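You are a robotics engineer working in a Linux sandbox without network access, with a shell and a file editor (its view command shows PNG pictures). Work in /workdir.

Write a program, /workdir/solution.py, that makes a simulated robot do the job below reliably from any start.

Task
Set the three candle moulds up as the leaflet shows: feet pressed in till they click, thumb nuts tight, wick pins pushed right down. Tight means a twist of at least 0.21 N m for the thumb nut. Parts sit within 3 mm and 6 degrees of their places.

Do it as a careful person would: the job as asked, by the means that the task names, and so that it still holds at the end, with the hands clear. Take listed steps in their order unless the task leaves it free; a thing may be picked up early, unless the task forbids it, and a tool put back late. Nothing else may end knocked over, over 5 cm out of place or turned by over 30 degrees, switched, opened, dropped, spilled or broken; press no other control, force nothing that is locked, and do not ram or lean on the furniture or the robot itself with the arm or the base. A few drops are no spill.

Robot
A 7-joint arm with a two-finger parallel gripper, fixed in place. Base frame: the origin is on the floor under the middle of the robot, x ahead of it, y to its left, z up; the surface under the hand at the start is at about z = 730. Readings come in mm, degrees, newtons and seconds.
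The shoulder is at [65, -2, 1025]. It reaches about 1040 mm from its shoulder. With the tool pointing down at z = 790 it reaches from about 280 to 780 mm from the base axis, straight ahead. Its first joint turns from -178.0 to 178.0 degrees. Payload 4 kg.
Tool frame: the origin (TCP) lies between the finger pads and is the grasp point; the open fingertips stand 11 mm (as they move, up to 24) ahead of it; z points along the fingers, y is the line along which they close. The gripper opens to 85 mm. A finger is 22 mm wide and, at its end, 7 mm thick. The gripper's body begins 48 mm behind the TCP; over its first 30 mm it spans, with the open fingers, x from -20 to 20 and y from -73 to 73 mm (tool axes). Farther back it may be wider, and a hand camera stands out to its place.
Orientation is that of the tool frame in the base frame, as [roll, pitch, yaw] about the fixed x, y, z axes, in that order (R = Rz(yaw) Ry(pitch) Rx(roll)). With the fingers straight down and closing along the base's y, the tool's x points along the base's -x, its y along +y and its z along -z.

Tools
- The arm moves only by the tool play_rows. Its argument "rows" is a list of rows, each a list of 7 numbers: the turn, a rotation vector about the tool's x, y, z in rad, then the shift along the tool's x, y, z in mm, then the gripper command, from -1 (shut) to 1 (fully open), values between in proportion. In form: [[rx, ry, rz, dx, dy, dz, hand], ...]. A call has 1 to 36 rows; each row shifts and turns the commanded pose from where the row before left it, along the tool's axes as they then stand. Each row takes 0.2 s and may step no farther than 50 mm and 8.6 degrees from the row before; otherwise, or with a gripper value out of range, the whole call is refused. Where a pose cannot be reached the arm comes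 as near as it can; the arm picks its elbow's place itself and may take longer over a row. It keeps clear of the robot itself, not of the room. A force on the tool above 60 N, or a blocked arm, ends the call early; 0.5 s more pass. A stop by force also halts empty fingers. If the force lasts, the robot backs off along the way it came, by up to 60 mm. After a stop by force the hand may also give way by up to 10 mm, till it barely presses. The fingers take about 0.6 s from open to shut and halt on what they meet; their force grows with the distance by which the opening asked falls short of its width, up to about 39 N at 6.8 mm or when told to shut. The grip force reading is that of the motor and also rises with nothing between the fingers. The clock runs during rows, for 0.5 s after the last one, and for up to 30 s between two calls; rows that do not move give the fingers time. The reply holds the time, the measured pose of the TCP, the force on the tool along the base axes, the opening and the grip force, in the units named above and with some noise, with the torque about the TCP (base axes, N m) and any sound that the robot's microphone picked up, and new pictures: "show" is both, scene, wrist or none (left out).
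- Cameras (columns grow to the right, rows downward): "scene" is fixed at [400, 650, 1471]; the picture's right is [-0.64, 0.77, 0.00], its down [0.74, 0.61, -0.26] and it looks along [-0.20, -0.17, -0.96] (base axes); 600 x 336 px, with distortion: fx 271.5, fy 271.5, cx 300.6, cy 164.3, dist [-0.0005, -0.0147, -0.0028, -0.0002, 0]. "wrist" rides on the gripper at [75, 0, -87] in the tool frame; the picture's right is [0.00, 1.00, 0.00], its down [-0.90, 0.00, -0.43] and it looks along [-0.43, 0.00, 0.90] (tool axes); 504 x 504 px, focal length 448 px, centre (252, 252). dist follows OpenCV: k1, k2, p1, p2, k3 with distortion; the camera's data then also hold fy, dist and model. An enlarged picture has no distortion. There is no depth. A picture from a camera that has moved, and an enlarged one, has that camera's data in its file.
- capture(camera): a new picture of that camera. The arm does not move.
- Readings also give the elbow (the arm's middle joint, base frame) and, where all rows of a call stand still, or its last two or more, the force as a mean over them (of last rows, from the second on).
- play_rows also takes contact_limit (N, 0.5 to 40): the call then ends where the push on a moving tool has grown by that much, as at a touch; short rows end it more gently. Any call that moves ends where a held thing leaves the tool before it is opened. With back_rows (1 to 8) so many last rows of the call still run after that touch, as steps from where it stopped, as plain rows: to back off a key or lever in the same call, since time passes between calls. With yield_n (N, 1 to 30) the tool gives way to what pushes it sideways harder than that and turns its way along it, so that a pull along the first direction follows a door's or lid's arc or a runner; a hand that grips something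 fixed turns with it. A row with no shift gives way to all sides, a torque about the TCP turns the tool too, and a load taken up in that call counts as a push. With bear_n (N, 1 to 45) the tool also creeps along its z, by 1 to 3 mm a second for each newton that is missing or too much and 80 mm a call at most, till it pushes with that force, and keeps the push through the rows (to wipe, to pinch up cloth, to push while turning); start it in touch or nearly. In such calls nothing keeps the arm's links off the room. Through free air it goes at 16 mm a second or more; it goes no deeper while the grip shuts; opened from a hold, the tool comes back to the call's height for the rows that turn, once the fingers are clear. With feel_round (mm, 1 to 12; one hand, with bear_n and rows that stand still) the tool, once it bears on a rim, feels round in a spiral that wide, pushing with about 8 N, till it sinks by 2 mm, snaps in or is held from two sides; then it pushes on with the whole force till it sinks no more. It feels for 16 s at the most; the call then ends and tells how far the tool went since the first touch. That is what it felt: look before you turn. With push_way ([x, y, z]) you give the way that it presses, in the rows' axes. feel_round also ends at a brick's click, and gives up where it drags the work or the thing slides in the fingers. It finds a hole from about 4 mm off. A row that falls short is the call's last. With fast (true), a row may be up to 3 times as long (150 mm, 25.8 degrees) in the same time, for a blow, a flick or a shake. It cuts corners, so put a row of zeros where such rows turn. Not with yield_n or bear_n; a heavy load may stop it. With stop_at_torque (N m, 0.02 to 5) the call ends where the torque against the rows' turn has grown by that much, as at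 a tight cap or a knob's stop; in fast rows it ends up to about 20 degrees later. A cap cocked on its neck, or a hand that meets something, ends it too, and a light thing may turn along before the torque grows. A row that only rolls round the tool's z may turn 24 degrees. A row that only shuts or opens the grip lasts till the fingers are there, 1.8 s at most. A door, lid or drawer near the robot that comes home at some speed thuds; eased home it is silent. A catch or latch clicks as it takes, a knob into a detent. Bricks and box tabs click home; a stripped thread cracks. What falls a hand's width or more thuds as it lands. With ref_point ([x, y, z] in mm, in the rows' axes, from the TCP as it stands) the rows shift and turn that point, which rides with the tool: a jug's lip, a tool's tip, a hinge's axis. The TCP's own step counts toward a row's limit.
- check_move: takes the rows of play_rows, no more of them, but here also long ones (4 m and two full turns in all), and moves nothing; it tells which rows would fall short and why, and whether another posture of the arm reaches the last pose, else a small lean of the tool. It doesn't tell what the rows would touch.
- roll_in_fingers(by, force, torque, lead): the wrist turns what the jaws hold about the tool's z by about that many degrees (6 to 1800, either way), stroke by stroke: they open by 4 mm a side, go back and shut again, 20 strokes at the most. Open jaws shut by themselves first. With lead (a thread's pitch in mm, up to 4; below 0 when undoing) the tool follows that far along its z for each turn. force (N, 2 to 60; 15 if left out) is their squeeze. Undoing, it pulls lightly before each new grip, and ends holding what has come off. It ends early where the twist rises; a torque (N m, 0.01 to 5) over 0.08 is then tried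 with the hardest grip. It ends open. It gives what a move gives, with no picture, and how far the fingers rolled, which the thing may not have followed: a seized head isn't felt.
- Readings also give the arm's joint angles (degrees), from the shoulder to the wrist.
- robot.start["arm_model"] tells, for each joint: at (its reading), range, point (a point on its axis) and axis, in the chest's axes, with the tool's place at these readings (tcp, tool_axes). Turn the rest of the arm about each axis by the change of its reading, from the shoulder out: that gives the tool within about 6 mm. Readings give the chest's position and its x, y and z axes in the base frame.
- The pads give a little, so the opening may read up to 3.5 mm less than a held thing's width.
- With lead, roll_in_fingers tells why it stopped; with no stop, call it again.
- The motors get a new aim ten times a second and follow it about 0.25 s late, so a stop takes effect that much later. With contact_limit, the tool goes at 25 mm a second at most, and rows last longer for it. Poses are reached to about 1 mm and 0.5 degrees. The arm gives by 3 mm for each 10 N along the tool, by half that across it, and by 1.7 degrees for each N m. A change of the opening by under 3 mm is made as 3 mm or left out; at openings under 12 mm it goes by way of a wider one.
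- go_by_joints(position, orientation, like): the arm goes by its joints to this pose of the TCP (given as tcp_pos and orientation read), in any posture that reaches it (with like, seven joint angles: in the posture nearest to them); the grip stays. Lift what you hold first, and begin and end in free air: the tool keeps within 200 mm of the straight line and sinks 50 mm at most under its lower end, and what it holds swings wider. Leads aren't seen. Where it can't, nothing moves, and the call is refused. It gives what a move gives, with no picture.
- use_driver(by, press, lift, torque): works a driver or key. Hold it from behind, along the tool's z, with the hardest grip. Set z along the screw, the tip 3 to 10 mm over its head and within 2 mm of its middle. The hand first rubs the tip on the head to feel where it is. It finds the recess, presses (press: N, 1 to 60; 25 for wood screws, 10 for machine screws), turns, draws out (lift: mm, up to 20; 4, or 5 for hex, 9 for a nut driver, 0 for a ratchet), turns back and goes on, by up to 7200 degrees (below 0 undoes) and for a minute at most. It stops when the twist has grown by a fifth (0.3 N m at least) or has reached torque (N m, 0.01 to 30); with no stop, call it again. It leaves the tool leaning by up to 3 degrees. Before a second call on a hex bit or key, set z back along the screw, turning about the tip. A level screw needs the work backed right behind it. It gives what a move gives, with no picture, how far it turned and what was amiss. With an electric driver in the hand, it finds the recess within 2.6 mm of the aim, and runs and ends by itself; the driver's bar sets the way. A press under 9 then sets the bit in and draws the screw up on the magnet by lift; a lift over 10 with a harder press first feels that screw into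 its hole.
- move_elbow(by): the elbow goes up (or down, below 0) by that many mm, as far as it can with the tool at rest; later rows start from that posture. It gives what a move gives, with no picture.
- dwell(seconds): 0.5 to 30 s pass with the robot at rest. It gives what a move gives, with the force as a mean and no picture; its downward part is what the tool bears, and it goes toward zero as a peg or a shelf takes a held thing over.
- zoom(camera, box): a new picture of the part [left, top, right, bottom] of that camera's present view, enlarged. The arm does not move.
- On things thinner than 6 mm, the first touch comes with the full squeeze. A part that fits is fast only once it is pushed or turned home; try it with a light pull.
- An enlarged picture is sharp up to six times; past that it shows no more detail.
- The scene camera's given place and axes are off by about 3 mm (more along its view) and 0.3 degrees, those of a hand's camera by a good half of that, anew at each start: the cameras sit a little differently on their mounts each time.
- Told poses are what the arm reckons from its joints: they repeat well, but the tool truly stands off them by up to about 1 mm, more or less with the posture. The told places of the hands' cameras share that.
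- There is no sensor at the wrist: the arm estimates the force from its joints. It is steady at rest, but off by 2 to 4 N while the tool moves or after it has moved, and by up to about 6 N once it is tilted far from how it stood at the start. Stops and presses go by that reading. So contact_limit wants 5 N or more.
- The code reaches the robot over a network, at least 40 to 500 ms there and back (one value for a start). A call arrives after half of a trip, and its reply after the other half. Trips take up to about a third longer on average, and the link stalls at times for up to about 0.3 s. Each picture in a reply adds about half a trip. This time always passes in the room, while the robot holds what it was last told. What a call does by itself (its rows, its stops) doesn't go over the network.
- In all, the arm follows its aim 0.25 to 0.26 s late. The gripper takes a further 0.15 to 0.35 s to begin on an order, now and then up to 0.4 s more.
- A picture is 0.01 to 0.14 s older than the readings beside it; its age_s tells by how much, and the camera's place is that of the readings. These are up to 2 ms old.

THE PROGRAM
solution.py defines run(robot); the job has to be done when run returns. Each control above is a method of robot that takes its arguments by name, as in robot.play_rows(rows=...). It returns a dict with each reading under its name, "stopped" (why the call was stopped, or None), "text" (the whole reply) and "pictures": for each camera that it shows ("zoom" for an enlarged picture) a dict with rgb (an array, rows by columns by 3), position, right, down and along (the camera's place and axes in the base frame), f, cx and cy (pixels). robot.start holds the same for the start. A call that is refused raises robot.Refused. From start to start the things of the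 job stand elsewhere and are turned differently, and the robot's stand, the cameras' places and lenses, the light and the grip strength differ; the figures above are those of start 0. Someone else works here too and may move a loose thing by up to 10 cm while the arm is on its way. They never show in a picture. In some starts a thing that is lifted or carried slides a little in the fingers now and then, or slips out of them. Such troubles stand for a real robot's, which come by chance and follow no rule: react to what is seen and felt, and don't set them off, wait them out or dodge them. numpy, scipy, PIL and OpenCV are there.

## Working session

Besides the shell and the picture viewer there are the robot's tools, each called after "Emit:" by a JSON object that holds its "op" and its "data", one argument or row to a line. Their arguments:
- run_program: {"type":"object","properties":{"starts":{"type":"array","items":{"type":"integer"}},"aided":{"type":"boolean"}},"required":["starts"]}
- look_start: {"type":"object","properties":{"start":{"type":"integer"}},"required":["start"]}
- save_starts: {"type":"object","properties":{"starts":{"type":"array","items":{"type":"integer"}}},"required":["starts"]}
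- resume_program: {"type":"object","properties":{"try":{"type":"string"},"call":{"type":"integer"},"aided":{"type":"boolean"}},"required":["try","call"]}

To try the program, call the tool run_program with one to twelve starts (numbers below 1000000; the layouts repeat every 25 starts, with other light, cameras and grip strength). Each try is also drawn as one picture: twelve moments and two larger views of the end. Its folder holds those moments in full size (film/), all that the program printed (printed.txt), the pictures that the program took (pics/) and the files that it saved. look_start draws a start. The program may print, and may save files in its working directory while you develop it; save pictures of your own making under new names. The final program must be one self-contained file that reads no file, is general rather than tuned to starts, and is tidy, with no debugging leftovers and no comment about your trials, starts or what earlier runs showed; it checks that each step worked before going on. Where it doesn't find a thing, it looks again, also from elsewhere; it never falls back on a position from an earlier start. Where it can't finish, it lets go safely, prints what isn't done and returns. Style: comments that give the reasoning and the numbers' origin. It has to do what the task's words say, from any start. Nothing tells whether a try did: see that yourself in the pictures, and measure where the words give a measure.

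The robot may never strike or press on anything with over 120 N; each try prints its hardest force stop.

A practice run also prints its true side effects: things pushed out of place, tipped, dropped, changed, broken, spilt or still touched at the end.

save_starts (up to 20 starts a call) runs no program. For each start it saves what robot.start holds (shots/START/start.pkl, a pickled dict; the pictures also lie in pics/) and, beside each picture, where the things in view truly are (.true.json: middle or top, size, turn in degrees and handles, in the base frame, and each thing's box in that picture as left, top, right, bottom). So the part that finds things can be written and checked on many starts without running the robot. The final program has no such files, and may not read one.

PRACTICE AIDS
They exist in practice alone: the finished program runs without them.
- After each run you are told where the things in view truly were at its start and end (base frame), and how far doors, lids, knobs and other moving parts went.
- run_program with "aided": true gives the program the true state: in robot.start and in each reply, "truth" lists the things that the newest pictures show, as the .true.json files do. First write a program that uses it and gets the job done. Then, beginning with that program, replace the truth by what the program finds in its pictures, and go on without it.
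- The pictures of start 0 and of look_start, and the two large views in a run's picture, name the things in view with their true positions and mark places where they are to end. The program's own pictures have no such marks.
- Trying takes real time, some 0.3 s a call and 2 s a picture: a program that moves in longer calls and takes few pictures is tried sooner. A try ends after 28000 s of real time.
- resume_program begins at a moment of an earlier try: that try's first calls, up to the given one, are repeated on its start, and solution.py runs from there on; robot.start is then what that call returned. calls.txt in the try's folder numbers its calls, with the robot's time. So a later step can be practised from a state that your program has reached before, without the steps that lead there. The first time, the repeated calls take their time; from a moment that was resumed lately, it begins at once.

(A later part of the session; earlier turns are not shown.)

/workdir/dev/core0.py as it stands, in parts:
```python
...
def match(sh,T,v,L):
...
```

```bash
cd /workdir && cat src/d_scene.py
```

```text
# ------------------------------------------------------------------------------------------------
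# The parts, the free space, and plans that keep to it
# ------------------------------------------------------------------------------------------------

PLAY = 10.0     # the fingers open this much wider than a part: 5 mm a side, for errors of about 1
GATE = 60.0     # from this far back the camera sees a whole part, clear of the fingers
LIFT = 50.0     # draws a pin out of its holder, which is 40 mm high
ROOMY = 14.0    # the distance kept from things on the way
# What a plan costs at best (see Room.cost): the fingertips always come close to what a part goes on.
USUAL_COST = {"foot": 4, "tube": 3, "bridge": 10, "nut": 4, "pin": 20}
# The tilts at which a part rests. The hand turns it by 110 degrees at the most, so one that is
# upside down goes onto its side first; where there is no room for that, it is moved as it lies.
TILTS = {"foot": (0, 90, 180), "tube": (0, 90), "bridge": (0,), "nut": (0, 90, 180), "pin": (87,)}


class Grasp(NamedTuple):
    T: np.ndarray       # the tool's pose in the part's frame
    width: float
    pitch: float        # against the part's axis
    cost: float
    direct: bool        # whether the part can go into its place with it
    style: tuple        # the same for grasps that differ only by the part's symmetry


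class Part:
    """A part of the set: how it looks, how it may be held, and where it belongs and was last seen.

    tint is its colour against the board's grey (see View.tint); bare metal has none. holds lists
    pairs of a height on its axis that the pads cover, and how far past it the fingertips go. The
    deepest comes first and is much preferred, as a carried part may slide by some millimetres.
    The tool may pitch by up to lean against that axis while the part goes in. The part first
    touches its place, given in the plate's frame, at entry above its final height, and is let go
    at rest above it.
    """

    def __init__(self, name, shape, sides, width, tint, holds, lean, place, entry, rest=0.0):
        self.name, self.shape, self.sides, self.width = name, shape, sides, width
        self.kind = name.split()[-1]
        self.tint = tint and np.array(tint)
        self.holds, self.lean = holds, lean
        self.place, self.entry, self.rest = pose(place), entry, rest
        self.hold = holds[0][0] * UP
        self.box = np.c_[shape.low, shape.high][None]
        self.turns = [pose(axes=turn(2, angle)) for angle in np.arange(0, 360, 360 / min(sides, 16))]
        self.ends = [np.eye(4)]     # a tube and the bridge are the same upside down
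        if self.kind in ("tube", "bridge"):
            self.ends.append(turned(np.eye(4), turn(0, 180), shape.middle))
        self.T = None
        self.placed = self.done = False
        self.fast = False           # clicked in or on its thread: a pull would drag the plate along
        self.failed = []            # tool poses from which taking it has gone wrong
        self.moves = 0              # how often it has been set down for a better grip
        self.gap, self.firm = THREAD_RUN, 0     # a nut's way to go, and how often it felt tight

    def like(self, T, other):
        """The pose that looks the same as T and is turned least from the other one."""
        T = min((T @ end @ spin for end in self.ends for spin in self.turns),
                key=lambda A: turn_between(A, other))
        if self.sides == ROUND:
            T = pose(T[:3, 3], swing(other[:3, 2], T[:3, 2]) @ other[:3, :3])
        return T

    @cached_property
    def grasps(self):
        """All ways to bring the pads onto two opposite sides.

        Weak grasps are shallow, near a pad's edge, near the end of a side, or across corners. They
        are for parts that lie badly, and only serve to stand them up; but a pin can't stand, and
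        needs little grip.
        """
        sides = [(0, self.width, 0)]
        if self.sides == 6:
            sides.append((30, self.width / np.cos(np.radians(30)), 0))
        if self.sides <= 4:
            sides += [(0, self.width, way * self.shape.high[0] * 0.6) for way in (-1, 1)]
        grasps = []
        for (angle, width, along), pitch, (rank, (height, bite)), aside in itertools.product(
                sides, np.arange(-180, 180, 7.5), enumerate(self.holds), (0, -6, 6, -9, 9)):
            weak = (width != self.width) + (along != 0) + (bite < 4) + (aside / 6) ** 2
            shallow = rank * (0.5 if self.kind == "tube" else 4)    # a tube has length to spare
            direct = abs(pitch) <= self.lean and (not weak or self.kind == "pin")
            R = turn(2, angle) @ DOWN @ turn(1, pitch)
            T = pose([along, 0, height] + R @ [aside, 0, bite - fingertip(width)], R)
            grasps += [Grasp(spin @ T, width, pitch, shallow + 2 * weak, direct,
                             (angle, pitch, rank, aside, along)) for spin in self.turns]
        return grasps


def rested(part, R):
    """The part turned by R and touching the level z = 0, with the place to hold it over the origin."""
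    return pose([*-(R @ part.hold)[:2], -(part.shape.cloud @ R[2]).min()], R)


def make_parts():
    """The parts in the leaflet's order."""
    red, blue, green = (0.9, -0.15), (-0.45, 0.45), (-0.55, -0.5)
    # Fingers that hold a foot deep can't follow it into its seat: it drops the last few mm.
    feet = [Part(f"{name} foot", foot_shape(sides, r), sides, 2 * r, tint,
                 [(11, 7), (12, 6), (14, 5), (16, 4.5)], 16, (x, 0, PLATE_THICK), SEAT_HIGH, 5.0)
            for (name, (sides, r, x)), tint in zip(MOULDS.items(), (red, blue, green))]
    tubes = [Part(f"{name} tube", tube_shape(sides, r), sides, 2 * r - 6, None,
                  [(60, 10), (68, 10), (48, 10)], 16, (x, 0, PLATE_THICK + FLANGE_HIGH),
                  FOOT_HIGH - FLANGE_HIGH)
             for name, (sides, r, x) in MOULDS.items()]
    bridge = Part("bridge", BRIDGE, 2, 24, (0.12, -0.2), [(8, 5), (10, 3), (11, 2)], 8,
                  (0, 0, BRIDGE_Z), POST_TOP - BRIDGE_Z)
    top = BRIDGE_Z + BRIDGE_THICK
    # A nut slides down its post till the thread takes it.
    nuts = [Part("thumb nut", NUT, 12, 29, (0.1, -0.45), [(10, 6.5), (11, 5), (11, 2.5)], 8,
                 (x, 0, top), POST_TOP - top, 6.8) for x in (-POST_X, POST_X)]
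    pins = [Part("wick pin", PIN, ROUND, 14.8, (0.2, -0.2), [(111, 7), (113, 6), (113, 3)], 45,
                 (x, 0, top - PIN_ROD), PIN_ROD, 4.0) for _, _, x in MOULDS.values()]
    return feet + tubes + [bridge] + nuts + pins


class Scene:
    """What is known to stand where."""

    def __init__(self):
        self.parts = make_parts()
        self.board = self.holder = self.plate = None
        self.grey = self.table_tint = None  # the tints of board and table, in this camera and light
        self.assembly = PLATE               # the plate with the parts that are on it
        self.clutter = np.zeros((0, 3))     # points on things that don't belong to the set

    def of_kind(self, kind):
        return [part for part in self.parts if part.kind == kind]

    def move_plate(self, plate):
        for part in self.parts:
            if part.placed:
                part.T = plate @ inverse(self.plate) @ part.T
        self.plate = plate

    def mark(self, part, placed):
        part.placed = placed
        self.assembly = joined([(PLATE, np.eye(4))] + [(p.shape, inverse(self.plate) @ p.T)
                                                       for p in self.parts if p.placed])

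    def accept(self, part, T):
        """Whether T is the part's place, or a little above it. If so, it now counts as placed."""
        place = part.like(self.plate @ part.place, T)
        *aside, above = apply(inverse(place) @ T, part.hold) - part.hold
        askew = part.kind != "nut" and turn_between(place, T) > 12
        if (askew or np.hypot(*aside) > 2.5 or angle_between(T[:3, 2], UP) > 7
                or not -3 < above < (27 if part.kind == "pin" else part.rest + 2.5)):
            return False
        part.T = levelled(T, place[2, 3] + (max(above, 0) if part.rest else 0))
        self.mark(part, True)
        return True

    def places(self, part):
        """The poses in which a part may be let go."""
        return [shifted(self.plate @ part.place @ spin, part.rest * UP) for spin in part.turns]

    def haunts(self, part):
        """Poses in which to look for a part first: the last one known, and the holder's holes."""
        poses = [] if part.T is None else [part.T]
        if part.kind == "pin":
            others = [pin.T for pin in self.of_kind("pin") if pin is not part and pin.T is not None]
            holes = [self.holder @ pose([x, 0, 0]) for x in HOLDER_HOLES]
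            poses += [hole for hole in holes if all(distance(hole, T) > 20 for T in others)]
        return poses

    def things(self, without=None):
        things = [(PLATE, self.plate), (HOLDER, self.holder)]
        things += [(part.shape, part.T) for part in self.parts if part is not without]
        return [(shape, T) for shape, T in things if T is not None]

    def faces(self, without=None):
        return np.concatenate([apply(T, shape.faces) for shape, T in self.things(without)])

    def ground(self, points, border=0.0):
        """The height of the table, the board or the seats' rims under these points."""
        height = np.full(len(points), TABLE_Z)
        for T, half, high in ((self.board, BOARD_HALF, BOARD_THICK),
                              (self.plate, PLATE_HALF, PLATE_THICK + SEAT_HIGH)):
            if T is not None:
                over = (abs(apply(inverse(T), points)[:, :2]) < half + border).all(axis=1)
                height[over] = T[2, 3] + high
        return height


class Room:
    """The free space, as it is with one part taken out."""

    def __init__(self, scene, without=None):
        self.scene = scene
        points = np.concatenate([apply(T, shape.cloud) for shape, T in scene.things(without)]
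                                + [scene.clutter])
        self.points = points[points[:, 2] > scene.ground(points, 1) + 1]

    def gaps(self, T, boxes):
        """How far these boxes at T are above the ground, and from other things (30 mm at most)."""
        corners = box_corners(boxes)
        edges = (corners[:, [0, 1, 2, 3, 0, 1, 4, 5]] + corners[:, [4, 5, 6, 7, 2, 3, 6, 7]]) / 2
        outer = apply(T, np.concatenate([corners, edges], axis=1).reshape(-1, 3))
        low, high = boxes[..., 0], boxes[..., 1]
        points = apply(inverse(T), self.points)
        near = ((points > low.min(axis=0) - 30) & (points < high.max(axis=0) + 30)).all(axis=1)
        outside = np.maximum(abs(points[near, None] - (low + high) / 2) - (high - low) / 2, 0)
        return ((outer[:, 2] - self.scene.ground(outer, 3)).min(),
                np.sqrt((outside ** 2).sum(axis=2).min(initial=30 ** 2)))

    def cost(self, T, width, rise, limit=np.inf):
        """How awkward it is to grip or let go at T; infinite where it would be over the limit.

        The open hand comes or goes along its axis, and the shut hand straight up by rise.
        """
        back = [backed(T, by) for by in (0, 20, 40, GATE)]
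        raised = [shifted(T, height * UP) for height in np.arange(rise, 5, -25)]
        cost, least = max(map(strain, back + raised)), np.inf
        for A, opening in [(T, width)] + [(A, width + PLAY) for A in back] + [
                (A, width) for A in raised]:
            if cost + 25 / least >= limit:
                return np.inf
            above, aside = self.gaps(A, hand_boxes(opening))
            if above < 1.5 or aside < 2:
                return np.inf
            least = min(least, aside)
        return cost + 25 / least

    def best_spot(self, G, width, spots, rise):
        """Of these poses for a part held with the tool at G, the handiest, after its cost."""
        best = np.inf, None
        for least, spot in sorted(((strain(spot @ G), spot) for spot in spots), key=first):
            if least + 25 / 30 >= best[0]:
                break
            best = min(best, (self.cost(spot @ G, width, rise, best[0]), spot), key=first)
        return best

    def free_spots(self, part, tilt=0):
        """Poses for a part on the roomiest few spots of the board within easy reach.

        A part that isn't upright has to lie so that the leaning hand can turn it further. It may
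        drop the last 3 mm, since the fingers that turn a nut over stand out past it.
        """
        board = self.scene.board
        corners = apply(self.scene.plate, grid(np.eye(4), PLATE_HALF, 19.9))
        things = cKDTree(np.r_[self.points, corners][:, :2])
        points = grid(shifted(board, BOARD_THICK * UP), BOARD_HALF - 50, 20)
        merit = (np.minimum(things.query(points[:, :2])[0], 90)
                 - abs(np.linalg.norm((points - SHOULDER)[:, :2], axis=1) - 460) / 8)
        resting = rested(part, turn(0, tilt))
        onward = [grasp for grasp in part.grasps if abs(abs(grasp.pitch) - tilt + 45) < 8
                  and abs((resting @ grasp.T)[2, 1]) < 0.01 and apply(
                      resting @ grasp.T, box_corners(hand_boxes(grasp.width)))[..., 2].min() > 1.5]
        onward = sorted(onward, key=lambda grasp: grasp.cost)[:4]
        spots = []
        while len(spots) < 60 and merit.max() > -np.inf:
            point = points[merit.argmax()]
            merit[np.linalg.norm(points - point, axis=1) < 35] = -np.inf
            for yaw in range(0, 360, 15):
                T = pose(point, board[:3, :3] @ turn(2, yaw)) @ resting
                cloud = apply(T, part.shape.cloud[::3])
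                if (things.query(cloud[:, :2])[0].min() > 20
                        and (abs(apply(inverse(board), cloud)[:, :2]) < BOARD_HALF - 10).all()
                        and (not tilt or any(self.cost(T @ grasp.T, grasp.width, LIFT, 10) < np.inf
                                             for grasp in onward))):
                    spots.append(T)
        return [shifted(T @ spin, 3 * UP) for T in spots for spin in part.turns] if tilt else spots

    def plan(self, part, spots, rise, direct):
        """The best way to take a part to one of these poses.

        Returns the cost of taking it, that of setting it down, the part's pose and the grasp.
        """
        options = []
        for T, grasp in itertools.product([part.T @ end for end in part.ends], part.grasps):
            tool = T @ grasp.T
            if (grasp.direct or not direct) and (least := strain(tool)) < np.inf:
                again = sum(turn_between(tool, other) < 25 for other in part.failed)
                options.append((least, grasp.cost + 3 * again, T, grasp))
        best, settings = (np.inf, 0, None, None), {}
        for least, extra, T, grasp in sorted(options, key=lambda option: sum(option[:2])):
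            setting = settings.get(grasp.style, 25 / 30)
            if least + extra + setting + 25 / 30 >= sum(best[:2]):
                continue
            taking = extra + self.cost(T @ grasp.T, grasp.width, LIFT,
                                       sum(best[:2]) - extra - setting)
            if taking < np.inf:
                if grasp.style not in settings:
                    settings[grasp.style] = self.best_spot(grasp.T, grasp.width, spots, rise)[0]
                best = min(best, (taking, settings[grasp.style], T, grasp),
                           key=lambda option: sum(option[:2]))
        return best

    def route(self, start, roll, goal, opening, load=None):
        """The lowest way from start to goal that keeps clear: up, across and down.

        load is a held part's pose in the tool and its box. Each leg ends with a rest, since the
        arm follows a quarter of a second late and would cut the corner.
        """
        def gap(T):
            return min(*self.gaps(T, hand_boxes(opening)),
                       *(self.gaps(T @ load[0], load[1]) if load else [np.inf]))

        a, b = to_course(start, roll), to_course(goal)
        needs = min(gap(start) - 1, ROOMY), ROOMY, min(gap(goal) - 1, ROOMY)
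        best = -np.inf, None
        for rise in range(0, 280, 15):
            top = max(a[2], b[2]) + rise
            corners = [a] + [within_stretch(np.r_[c[:2], top, c[3:]]) for c in (a, b)] + [b]
            legs = [steps_between(p, q) for p, q in itertools.pairwise(corners)]
            spare = min(gap(T) - need for leg, need in zip(legs, needs) for T in leg)
            if spare > best[0]:
                best = spare, [T for leg in legs for T in leg + leg[-1:]]
            if spare >= 0:
                break
        if best[0] < -ROOMY / 2:
            raise Trouble("no free way")
        return best[1]
```

```bash
cd /workdir && cat > tmp/sb.py <<'E'
import re,sys,glob,ast
import numpy as np
for d in sorted(sum([glob.glob(f'runs/{a}*') for a in sys.argv[1:]],[])):
    R=[]
    for l in open(d+'/arm.txt'):
        m=re.match(r'(\d+) (\w+) (\d+) (\S+) (\[.*?\]) (\[.*?\]) (\[.*?\]) (\[.*?\]) (\S+) (\[.*?\]) (.*)',l)
        R.append((int(m[1]),m[2],int(m[3]),eval(m[5]),eval(m[6]),eval(m[8]),float(m[9]),eval(m[10])))
    out=[]
    for i in range(2,len(R)-1):
        a,b,c=R[i-1],R[i],R[i+1]
        if b[1]=='play_rows' and 27.5<b[6]<32 and c[6]>37 and 885<b[3][2]<900 and 5<(a[4][2]-b[4][2])%360<15:
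            out.append(f"{'AB'[int(np.hypot(b[3][0]-out0[0],b[3][1]-out0[1])>100)] if out else 'A'}:{b[5][2]:.2f}/{(b[4][2]-c[4][2]+180)%360-180:.1f}/{c[7][6]-b[7][6]:.1f}/{b[6]}")
            if len(out)==1: out0=b[3]
    print(d[5:],' '.join(out))
E
python tmp/sb.py 029 031 032
```

```text
029_start110 
029_start116 
029_start117 
029_start119 
029_start121 
029_start123 
029_start124 
029_start129 
029_start132 
029_start136 
029_start137 
029_start140 
031_start129 
032_start129 A:0.00/0.6/-0.5/28.7 B:0.21/0.0/0.1/28.7 A:0.05/0.2/-0.2/28.7 B:0.04/0.0/0.0/28.7 A:0.45/0.7/-0.6/28.7 B:0.19/0.3/-0.5/29.0 B:0.17/0.6/-0.5/29.0 B:0.33/0.7/-1.0/29.0 A:0.59/0.7/-0.6/29.0 B:0.26/0.7/-0.6/29.0
```

```bash
cd /workdir && sed -n '22,76p' runs/032_start129/arm.txt | cut -c1-170
```

```text
392 play_rows 22 965.9 [452.0, 296.7, 911.9] [180.0, 0.3, 37.2] [0.4, 0.7, 0.3] [-0.21, -0.03, -0.06] 45.1 [33.0, 32.3, -6.2, 88.5, 3.8, 59.7, -3.0] None
394 play_rows 1 967.8 [452.0, 296.7, 912.0] [180.0, 0.3, 37.2] [0.4, 0.8, 0.3] [-0.21, -0.03, -0.07] 45.1 [33.0, 32.3, -6.2, 88.5, 3.8, 59.7, -3.1] None
395 play_rows 12 971.1 [452.0, 543.3, 913.0] [-179.8, -0.2, 54.0] [0.8, -0.8, 1.5] [0.14, 0.04, 0.06] 45.1 [51.5, 58.1, -8.8, 37.1, 7.4, 85.0, -2.9] None
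397 play_rows 1 973.0 [450.8, 544.0, 907.1] [-179.9, 0.1, 54.4] [0.9, -0.3, 1.3] [0.07, 0.01, 0.04] 45.1 [51.7, 58.6, -8.8, 37.2, 7.5, 84.7, -2.7] None
398 play_rows 1 974.0 [450.9, 543.0, 901.8] [-179.9, 0.1, 54.3] [-1.3, -0.6, 0.8] [0.08, -0.26, 0.06] 45.1 [51.6, 58.5, -8.8, 38.2, 7.5, 83.7, -2.7] None
399 play_rows 1 975.0 [450.9, 543.1, 896.8] [-179.9, 0.1, 54.3] [-0.9, -1.9, 1.8] [0.41, -0.11, 0.11] 45.1 [51.5, 58.7, -8.8, 38.8, 7.5, 83.0, -2.8] None
400 play_rows 1 976.0 [451.0, 543.3, 892.3] [-179.9, 0.1, 54.3] [-0.7, 0.2, 3.1] [0.07, -0.12, 0.1] 45.1 [51.5, 58.8, -8.8, 39.3, 7.5, 82.3, -2.8] None
401 play_rows 1 978.1 [450.5, 543.6, 893.0] [-179.8, 0.1, 54.4] [-0.2, -0.4, 2.0] [0.13, -0.14, 0.07] 28.7 [51.5, 58.8, -8.9, 39.3, 7.5, 82.4, -2.8] None
402 play_rows 2 979.2 [450.4, 543.7, 892.9] [-179.8, 0.1, 44.5] [0.3, -0.4, 0.7] [-0.04, 0.0, 0.03] 28.7 [52.0, 58.6, -7.1, 39.4, 5.9, 82.2, -12.1] None
403 play_rows 2 980.5 [450.4, 543.8, 892.9] [-179.8, 0.1, 34.4] [-1.0, -0.9, 0.4] [0.16, 0.12, -0.04] 28.7 [52.5, 58.5, -5.3, 39.5, 4.4, 82.1, -21.6] None
404 play_rows 2 981.7 [450.3, 543.8, 892.9] [-179.8, 0.1, 24.6] [-3.1, 0.2, 1.8] [-0.03, -0.06, 0.0] 28.7 [53.0, 58.4, -3.6, 39.6, 2.9, 82.0, -30.7] None
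405 play_rows 1 983.1 [451.1, 543.4, 892.0] [-179.8, 0.1, 24.0] [-2.0, 0.9, 1.1] [-0.14, -0.34, -0.03] 39.2 [53.0, 58.5, -3.5, 39.6, 2.8, 81.9, -31.2] None
406 play_rows 1 984.5 [451.0, 543.5, 891.9] [-179.8, 0.1, 24.1] [-1.9, 0.8, 0.9] [-0.13, -0.31, -0.04] 45.1 [53.0, 58.5, -3.5, 39.6, 2.8, 81.9, -31.2] None
407 play_rows 13 988.0 [451.8, 296.4, 913.8] [179.8, -0.1, 37.1] [1.0, 0.2, 0.9] [-0.03, 0.02, 0.03] 45.1 [32.2, 31.9, -7.6, 88.8, 4.9, 59.5, -4.0] None
409 play_rows 1 989.9 [450.4, 295.8, 906.1] [-179.8, 0.2, 33.1] [1.5, -0.9, 2.7] [0.12, 0.05, 0.08] 45.1 [32.6, 32.4, -6.7, 89.5, 3.9, 58.4, -7.2] None
410 play_rows 1 990.9 [451.7, 295.4, 902.3] [-179.8, 0.1, 33.2] [0.5, -0.3, 2.2] [0.18, -0.02, 0.03] 45.1 [32.5, 32.7, -6.7, 89.8, 4.0, 57.8, -7.1] None
411 play_rows 1 991.9 [450.7, 296.0, 896.7] [-179.8, 0.1, 33.2] [0.1, -0.4, 1.6] [0.13, -0.1, -0.03] 45.1 [32.6, 33.1, -6.7, 90.3, 4.1, 56.9, -7.3] None
412 play_rows 1 992.9 [450.5, 295.0, 891.1] [-179.8, 0.1, 33.2] [0.9, -0.9, 1.1] [0.2, 0.07, 0.05] 45.1 [32.6, 33.5, -6.6, 90.9, 4.2, 56.0, -7.2] None
413 play_rows 1 994.8 [450.1, 295.6, 891.7] [-179.8, 0.1, 33.2] [-1.8, 0.2, 1.8] [0.12, 0.07, 0.04] 28.7 [32.6, 33.4, -6.7, 90.8, 4.1, 56.1, -7.2] None
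414 play_rows 2 995.9 [450.0, 295.7, 891.7] [-179.8, 0.1, 23.3] [-2.4, 0.8, 0.6] [0.17, -0.07, -0.03] 28.7 [34.2, 33.3, -4.1, 90.9, 2.4, 56.0, -15.7] None
415 play_rows 2 997.2 [450.0, 295.8, 891.7] [-179.8, 0.2, 13.1] [-2.7, -0.7, 1.8] [0.26, -0.11, 0.08] 28.7 [35.9, 33.1, -1.5, 91.0, 0.7, 56.0, -24.4] None
416 play_rows 2 998.4 [450.0, 296.0, 891.6] [-179.8, 0.2, 3.2] [-2.0, -0.6, 0.5] [0.22, 0.06, 0.21] 28.7 [37.5, 33.1, 1.1, 91.1, -1.0, 55.9, -32.9] None
417 play_rows 1 999.8 [451.3, 295.4, 891.6] [-179.8, 0.2, 3.2] [0.2, -0.7, 2.2] [-0.04, 0.0, 0.06] 39.2 [37.5, 33.1, 1.1, 90.9, -1.0, 56.0, -32.8] None
418 play_rows 1 1001.2 [451.3, 295.4, 891.6] [-179.8, 0.2, 3.2] [0.0, -0.8, 2.2] [-0.03, -0.03, 0.06] 45.1 [37.5, 33.1, 1.1, 91.0, -1.0, 56.0, -32.8] None
419 play_rows 13 1004.6 [451.8, 544.4, 912.2] [-180.0, 0.3, 54.1] [-0.9, -1.8, -1.0] [0.21, -0.22, 0.02] 45.1 [51.6, 58.9, -9.4, 35.6, 8.0, 86.1, -3.0] None
421 play_rows 1 1006.6 [450.4, 543.2, 906.5] [-179.8, -0.2, 54.1] [1.3, -0.1, 0.6] [0.04, 0.15, -0.03] 45.1 [51.3, 58.1, -9.5, 38.4, 8.0, 83.8, -3.2] None
422 play_rows 1 1007.6 [451.5, 542.9, 902.4] [-179.8, -0.2, 54.1] [0.8, -1.6, 0.2] [0.12, 0.17, -0.02] 45.1 [51.2, 58.3, -9.5, 38.7, 8.0, 83.2, -3.1] None
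423 play_rows 1 1008.6 [450.5, 543.5, 897.1] [-179.8, -0.2, 54.1] [-0.1, -0.9, 1.5] [0.05, -0.16, 0.05] 45.1 [51.3, 58.4, -9.5, 39.4, 8.0, 82.4, -3.3] None
424 play_rows 1 1009.7 [451.4, 543.1, 892.8] [-179.8, -0.2, 54.1] [-0.9, 0.8, 1.2] [-0.08, -0.2, -0.01] 45.1 [51.2, 58.6, -9.5, 39.8, 8.0, 81.8, -3.2] None
425 play_rows 1 1011.6 [451.0, 543.6, 893.2] [-179.7, -0.2, 54.1] [-3.4, 1.1, 1.5] [0.05, -0.29, 0.0] 28.7 [51.2, 58.6, -9.5, 39.7, 8.0, 81.9, -3.2] None
426 play_rows 2 1012.8 [451.0, 543.6, 893.1] [-179.8, -0.3, 44.2] [-1.8, 0.0, 0.8] [0.15, -0.07, -0.01] 28.7 [51.8, 58.4, -7.7, 39.9, 6.5, 81.7, -12.5] None
427 play_rows 2 1014.0 [451.0, 543.7, 893.1] [-179.8, -0.3, 33.9] [-1.8, 0.3, -0.4] [0.17, -0.2, -0.04] 28.7 [52.3, 58.2, -5.8, 40.1, 4.9, 81.5, -22.2] None
428 play_rows 2 1015.2 [451.0, 543.7, 893.1] [-179.7, -0.2, 24.2] [-2.5, 0.1, 1.2] [0.02, -0.11, 0.05] 28.7 [52.9, 58.1, -4.1, 40.2, 3.4, 81.4, -31.3] None
429 play_rows 1 1016.6 [451.5, 543.1, 892.6] [-179.8, -0.4, 24.0] [-0.7, -0.3, 1.5] [0.0, -0.17, -0.02] 39.2 [52.9, 58.1, -4.0, 40.4, 3.5, 81.2, -31.5] None
430 play_rows 1 1018.0 [451.4, 543.2, 892.8] [-179.8, -0.4, 24.0] [-0.7, -0.3, 1.4] [0.01, -0.18, -0.01] 45.1 [52.9, 58.1, -4.0, 40.4, 3.5, 81.2, -31.5] None
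431 play_rows 12 1021.3 [451.5, 296.7, 913.9] [179.7, 0.1, 36.9] [0.8, -1.4, 0.5] [0.21, 0.1, -0.07] 45.1 [32.1, 32.1, -8.1, 88.6, 5.3, 59.8, -4.7] None
433 play_rows 1 1023.3 [450.9, 295.4, 906.1] [-179.8, 0.2, 33.0] [-0.8, -1.1, 0.8] [0.13, -0.21, -0.06] 45.1 [32.2, 32.5, -7.3, 89.5, 4.4, 58.5, -7.6] None
434 play_rows 1 1024.3 [451.5, 295.1, 901.7] [-179.8, 0.2, 33.0] [-1.0, -0.5, 0.3] [0.04, -0.23, 0.02] 45.1 [32.1, 32.8, -7.3, 89.8, 4.4, 57.8, -7.6] None
435 play_rows 1 1025.3 [451.9, 295.3, 896.6] [-179.8, 0.1, 33.0] [-1.8, -0.6, 1.1] [0.08, -0.4, -0.02] 45.1 [32.1, 33.2, -7.2, 90.1, 4.5, 57.0, -7.6] None
436 play_rows 1 1026.3 [451.1, 295.5, 891.3] [-179.8, 0.2, 33.0] [0.1, -0.6, 1.8] [0.07, -0.05, 0.11] 45.1 [32.2, 33.6, -7.2, 90.6, 4.6, 56.3, -7.7] None
437 play_rows 1 1028.4 [451.2, 296.1, 891.8] [-179.8, 0.2, 33.1] [-0.3, 1.2, 1.2] [0.11, 0.1, 0.06] 28.7 [32.2, 33.6, -7.2, 90.6, 4.5, 56.3, -7.7] None
438 play_rows 2 1029.6 [451.2, 296.0, 891.7] [-179.8, 0.1, 23.2] [-2.0, 0.2, 1.9] [0.43, -0.45, 0.03] 28.7 [33.8, 33.4, -4.7, 90.7, 2.8, 56.1, -16.1] None
439 play_rows 2 1030.9 [451.2, 296.0, 891.7] [-179.8, 0.1, 13.2] [-1.8, 0.5, 1.4] [0.07, -0.16, 0.24] 28.7 [35.4, 33.2, -2.1, 90.8, 1.1, 56.0, -24.6] None
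440 play_rows 2 1032.1 [451.2, 296.0, 891.7] [-179.8, 0.1, 3.0] [-2.3, -0.2, 0.0] [0.08, -0.35, 0.04] 28.7 [37.1, 33.1, 0.5, 91.0, -0.7, 55.9, -33.3] None
441 play_rows 1 1033.5 [451.2, 295.9, 891.7] [-179.8, 0.1, 3.0] [-2.2, -0.7, 0.0] [0.09, -0.35, -0.03] 39.2 [37.1, 33.1, 0.6, 91.0, -0.7, 55.9, -33.3] None
442 play_rows 1 1034.9 [451.2, 296.0, 891.7] [-179.8, 0.1, 3.0] [-2.1, -0.7, 0.0] [0.08, -0.33, -0.02] 45.1 [37.1, 33.1, 0.6, 91.0, -0.7, 55.9, -33.3] None
443 play_rows 13 1038.3 [451.5, 543.2, 913.0] [-179.8, 0.1, 54.1] [-0.1, -1.6, -0.4] [0.21, -0.13, -0.07] 45.1 [51.3, 58.5, -10.0, 36.4, 8.3, 85.7, -3.0] None
445 play_rows 1 1040.1 [451.2, 543.1, 906.5] [-179.8, 0.1, 54.1] [-0.1, -1.3, 1.5] [0.23, -0.18, 0.1] 45.1 [51.2, 58.6, -10.0, 37.2, 8.3, 84.7, -3.1] None
446 play_rows 1 1041.1 [451.3, 543.4, 901.8] [-179.8, 0.1, 54.1] [-1.6, -1.1, -0.3] [0.28, -0.42, 0.05] 45.1 [51.2, 58.8, -9.9, 37.8, 8.3, 84.0, -3.2] None
447 play_rows 1 1042.1 [451.3, 543.4, 895.5] [-179.8, 0.2, 54.1] [0.3, -1.1, 1.3] [0.16, -0.03, 0.07] 45.1 [51.2, 59.0, -9.9, 38.5, 8.4, 83.2, -3.2] None
448 play_rows 1 1043.1 [451.4, 543.3, 894.0] [-179.8, 0.1, 54.1] [0.9, 1.4, 0.8] [-0.17, 0.05, 0.08] 45.1 [51.1, 59.0, -9.9, 38.8, 8.4, 82.8, -3.2] None
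449 play_rows 1 1045.2 [451.0, 543.6, 894.1] [180.0, -0.1, 54.1] [0.7, 2.4, -1.0] [0.02, 0.06, -0.13] 28.7 [51.3, 58.8, -9.8, 39.2, 8.5, 82.4, -3.4] None
450 play_rows 2 1046.4 [451.0, 543.6, 894.1] [180.0, -0.1, 44.2] [0.8, -0.6, -0.1] [0.26, 0.07, 0.02] 28.7 [51.8, 58.7, -8.1, 39.2, 6.9, 82.3, -12.7] None
451 play_rows 2 1047.6 [451.0, 543.6, 894.1] [-180.0, -0.1, 34.5] [0.0, -1.0, -0.9] [0.22, 0.01, 0.01] 28.7 [52.3, 58.6, -6.3, 39.3, 5.5, 82.3, -21.9] None
452 play_rows 2 1048.8 [451.1, 543.6, 894.1] [-179.9, 0.0, 24.5] [-0.3, -0.9, 0.2] [0.15, 0.12, 0.45] 28.7 [52.8, 58.5, -4.6, 39.2, 3.9, 82.3, -31.2] None
```

```bash
cd /workdir && ls runs/032_start129 | grep -v -E "^v[0-9]|state_" ; cat runs/032_start129/printed.txt | tail; ls runs/032_start129/pics | tail -5; grep -h -E "roll_in_fingers" runs/029_start110/log.txt | cut -c1-330
```

```text
arm.txt
calls.txt
film
film.png
log.txt
pics
printed.txt
solution.py
Trouble: stopped in row 3: the held thing left the tool; the commanded pose is now the measured one.
The moulds are set up.
655_wrist.png
656_zoom.json
656_zoom.png
665_wrist.json
665_wrist.png
 268    488      * roll_in_fingers {'lead': 1.25, 'by': 750, 'torque': 0.08} [550.3, 493.9, 897.7] F [-0.6, -0.3, -0.8] w 45.2 ['fingers rolled: 750.0', 'strokes: 6']
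 278    561      * roll_in_fingers {'lead': 1.25, 'by': 750, 'torque': 0.08} [550.0, 494.2, 895.8] F [0.1, 0.3, 1.3] w 45.2 ['fingers rolled: 750.0', 'strokes: 6']
 288    620      * roll_in_fingers {'lead': 1.25, 'by': np.float64(660.0), 'torque': 0.08} [550.1, 494.3, 894.6] F [0.4, -0.7, -0.8] w 45.2 ['fingers rolled: 660.0', 'strokes: 5']
 325    733      * roll_in_fingers {'lead': 1.25, 'by': 750, 'torque': 0.08} [550.1, 245.5, 899.3] F [-1.4, 0.1, 0.4] w 44.4 ['fingers rolled: 750.0', 'strokes: 6']
 335    804      * roll_in_fingers {'lead': 1.25, 'by': 750, 'torque': 0.08} [550.2, 245.9, 897.4] F [0.0, -0.1, 0.9] w 44.4 ['fingers rolled: 750.0', 'strokes: 6']
 345    850      * roll_in_fingers {'lead': 1.25, 'by': np.float64(515.47), 'torque': 0.08} [549.9, 245.7, 894.5] F [-1.3, 0.0, 0.7] w 44.4 ['fingers rolled: 516.0', 'strokes: 4']
 359    886      * roll_in_fingers {'lead': 1.25, 'by': 450, 'torque': 0.05} [550.3, 245.3, 893.9] F [-0.9, 0.3, 1.6] w 44.4 ['fingers rolled: 109.0', 'strokes: 3', 'stopped: the twist at the wrist rose to the torque asked for']
 369    904      * roll_in_fingers {'lead': 1.25, 'by': -70} [550.0, 245.4, 893.4] F [-1.7, 0.8, 0.4] w 44.4 ['fingers rolled: -70.0', 'strokes: 2']
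 378    927      * roll_in_fingers {'lead': 1.25, 'by': 450, 'torque': 0.05} [549.8, 493.3, 893.0] F [-0.9, 0.0, -0.5] w 45.2 ['fingers rolled: 2.0', 'strokes: 2', 'stopped: the twist at the wrist rose to the torque asked for']
 387    952      * roll_in_fingers {'lead': 1.25, 'by': 450, 'torque': 0.12} [549.9, 245.0, 893.9] F [-0.7, -0.2, 1.4] w 45.2 ['fingers rolled: 73.0', 'strokes: 3', 'stopped: the twist at the wrist rose to the torque asked for']
 396    976      * roll_in_fingers {'lead': 1.25, 'by': 450, 'torque': 0.2} [549.9, 493.3, 893.6] F [0.4, 0.4, 1.5] w 44.4 ['fingers rolled: 2.0', 'strokes: 2', 'stopped: the twist at the wrist rose to the torque asked for']
 405    995      * roll_in_fingers {'lead': 1.25, 'by': 450, 'torque': 0.35} [549.3, 245.3, 893.0] F [0.4, 0.6, 0.4] w 30.0 ['fingers rolled: 190.0', 'strokes: 2', 'stopped: it has come off its thread and is still held']
 415   1056      * roll_in_fingers {'lead': 1.25, 'by': 450, 'torque': 0.35} [549.4, 245.5, 893.2] F [-0.3, 0.0, 0.5] w 44.4 ['fingers rolled: 376.0', 'strokes: 5', 'stopped: the twist at the wrist rose to the torque asked for']
 424   1080      * roll_in_fingers {'lead': 1.25, 'by': 450, 'torque': 0.35} [551.1, 493.6, 892.9] F [-1.8, 0.5, 0.3] w 45.6 ['fingers rolled: 17.0', 'strokes: 2', 'stopped: the twist at the wrist rose to the torque asked for']
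 433   1102      * roll_in_fingers {'lead': 1.25, 'by': 450, 'torque': 0.35} [549.1, 245.3, 893.0] F [-1.1, -0.8, -0.2] w 44.4 ['fingers rolled: 1.0', 'strokes: 2', 'stopped: the twist at the wrist rose to the torque asked for']
 442   1123      * roll_in_fingers {'lead': 1.25, 'by': 450, 'torque': 0.35} [550.1, 493.3, 893.7] F [-0.4, 0.8, 0.5] w 44.4 ['fingers rolled: 1.0', 'strokes: 2', 'stopped: the twist at the wrist rose to the torque asked for']
```

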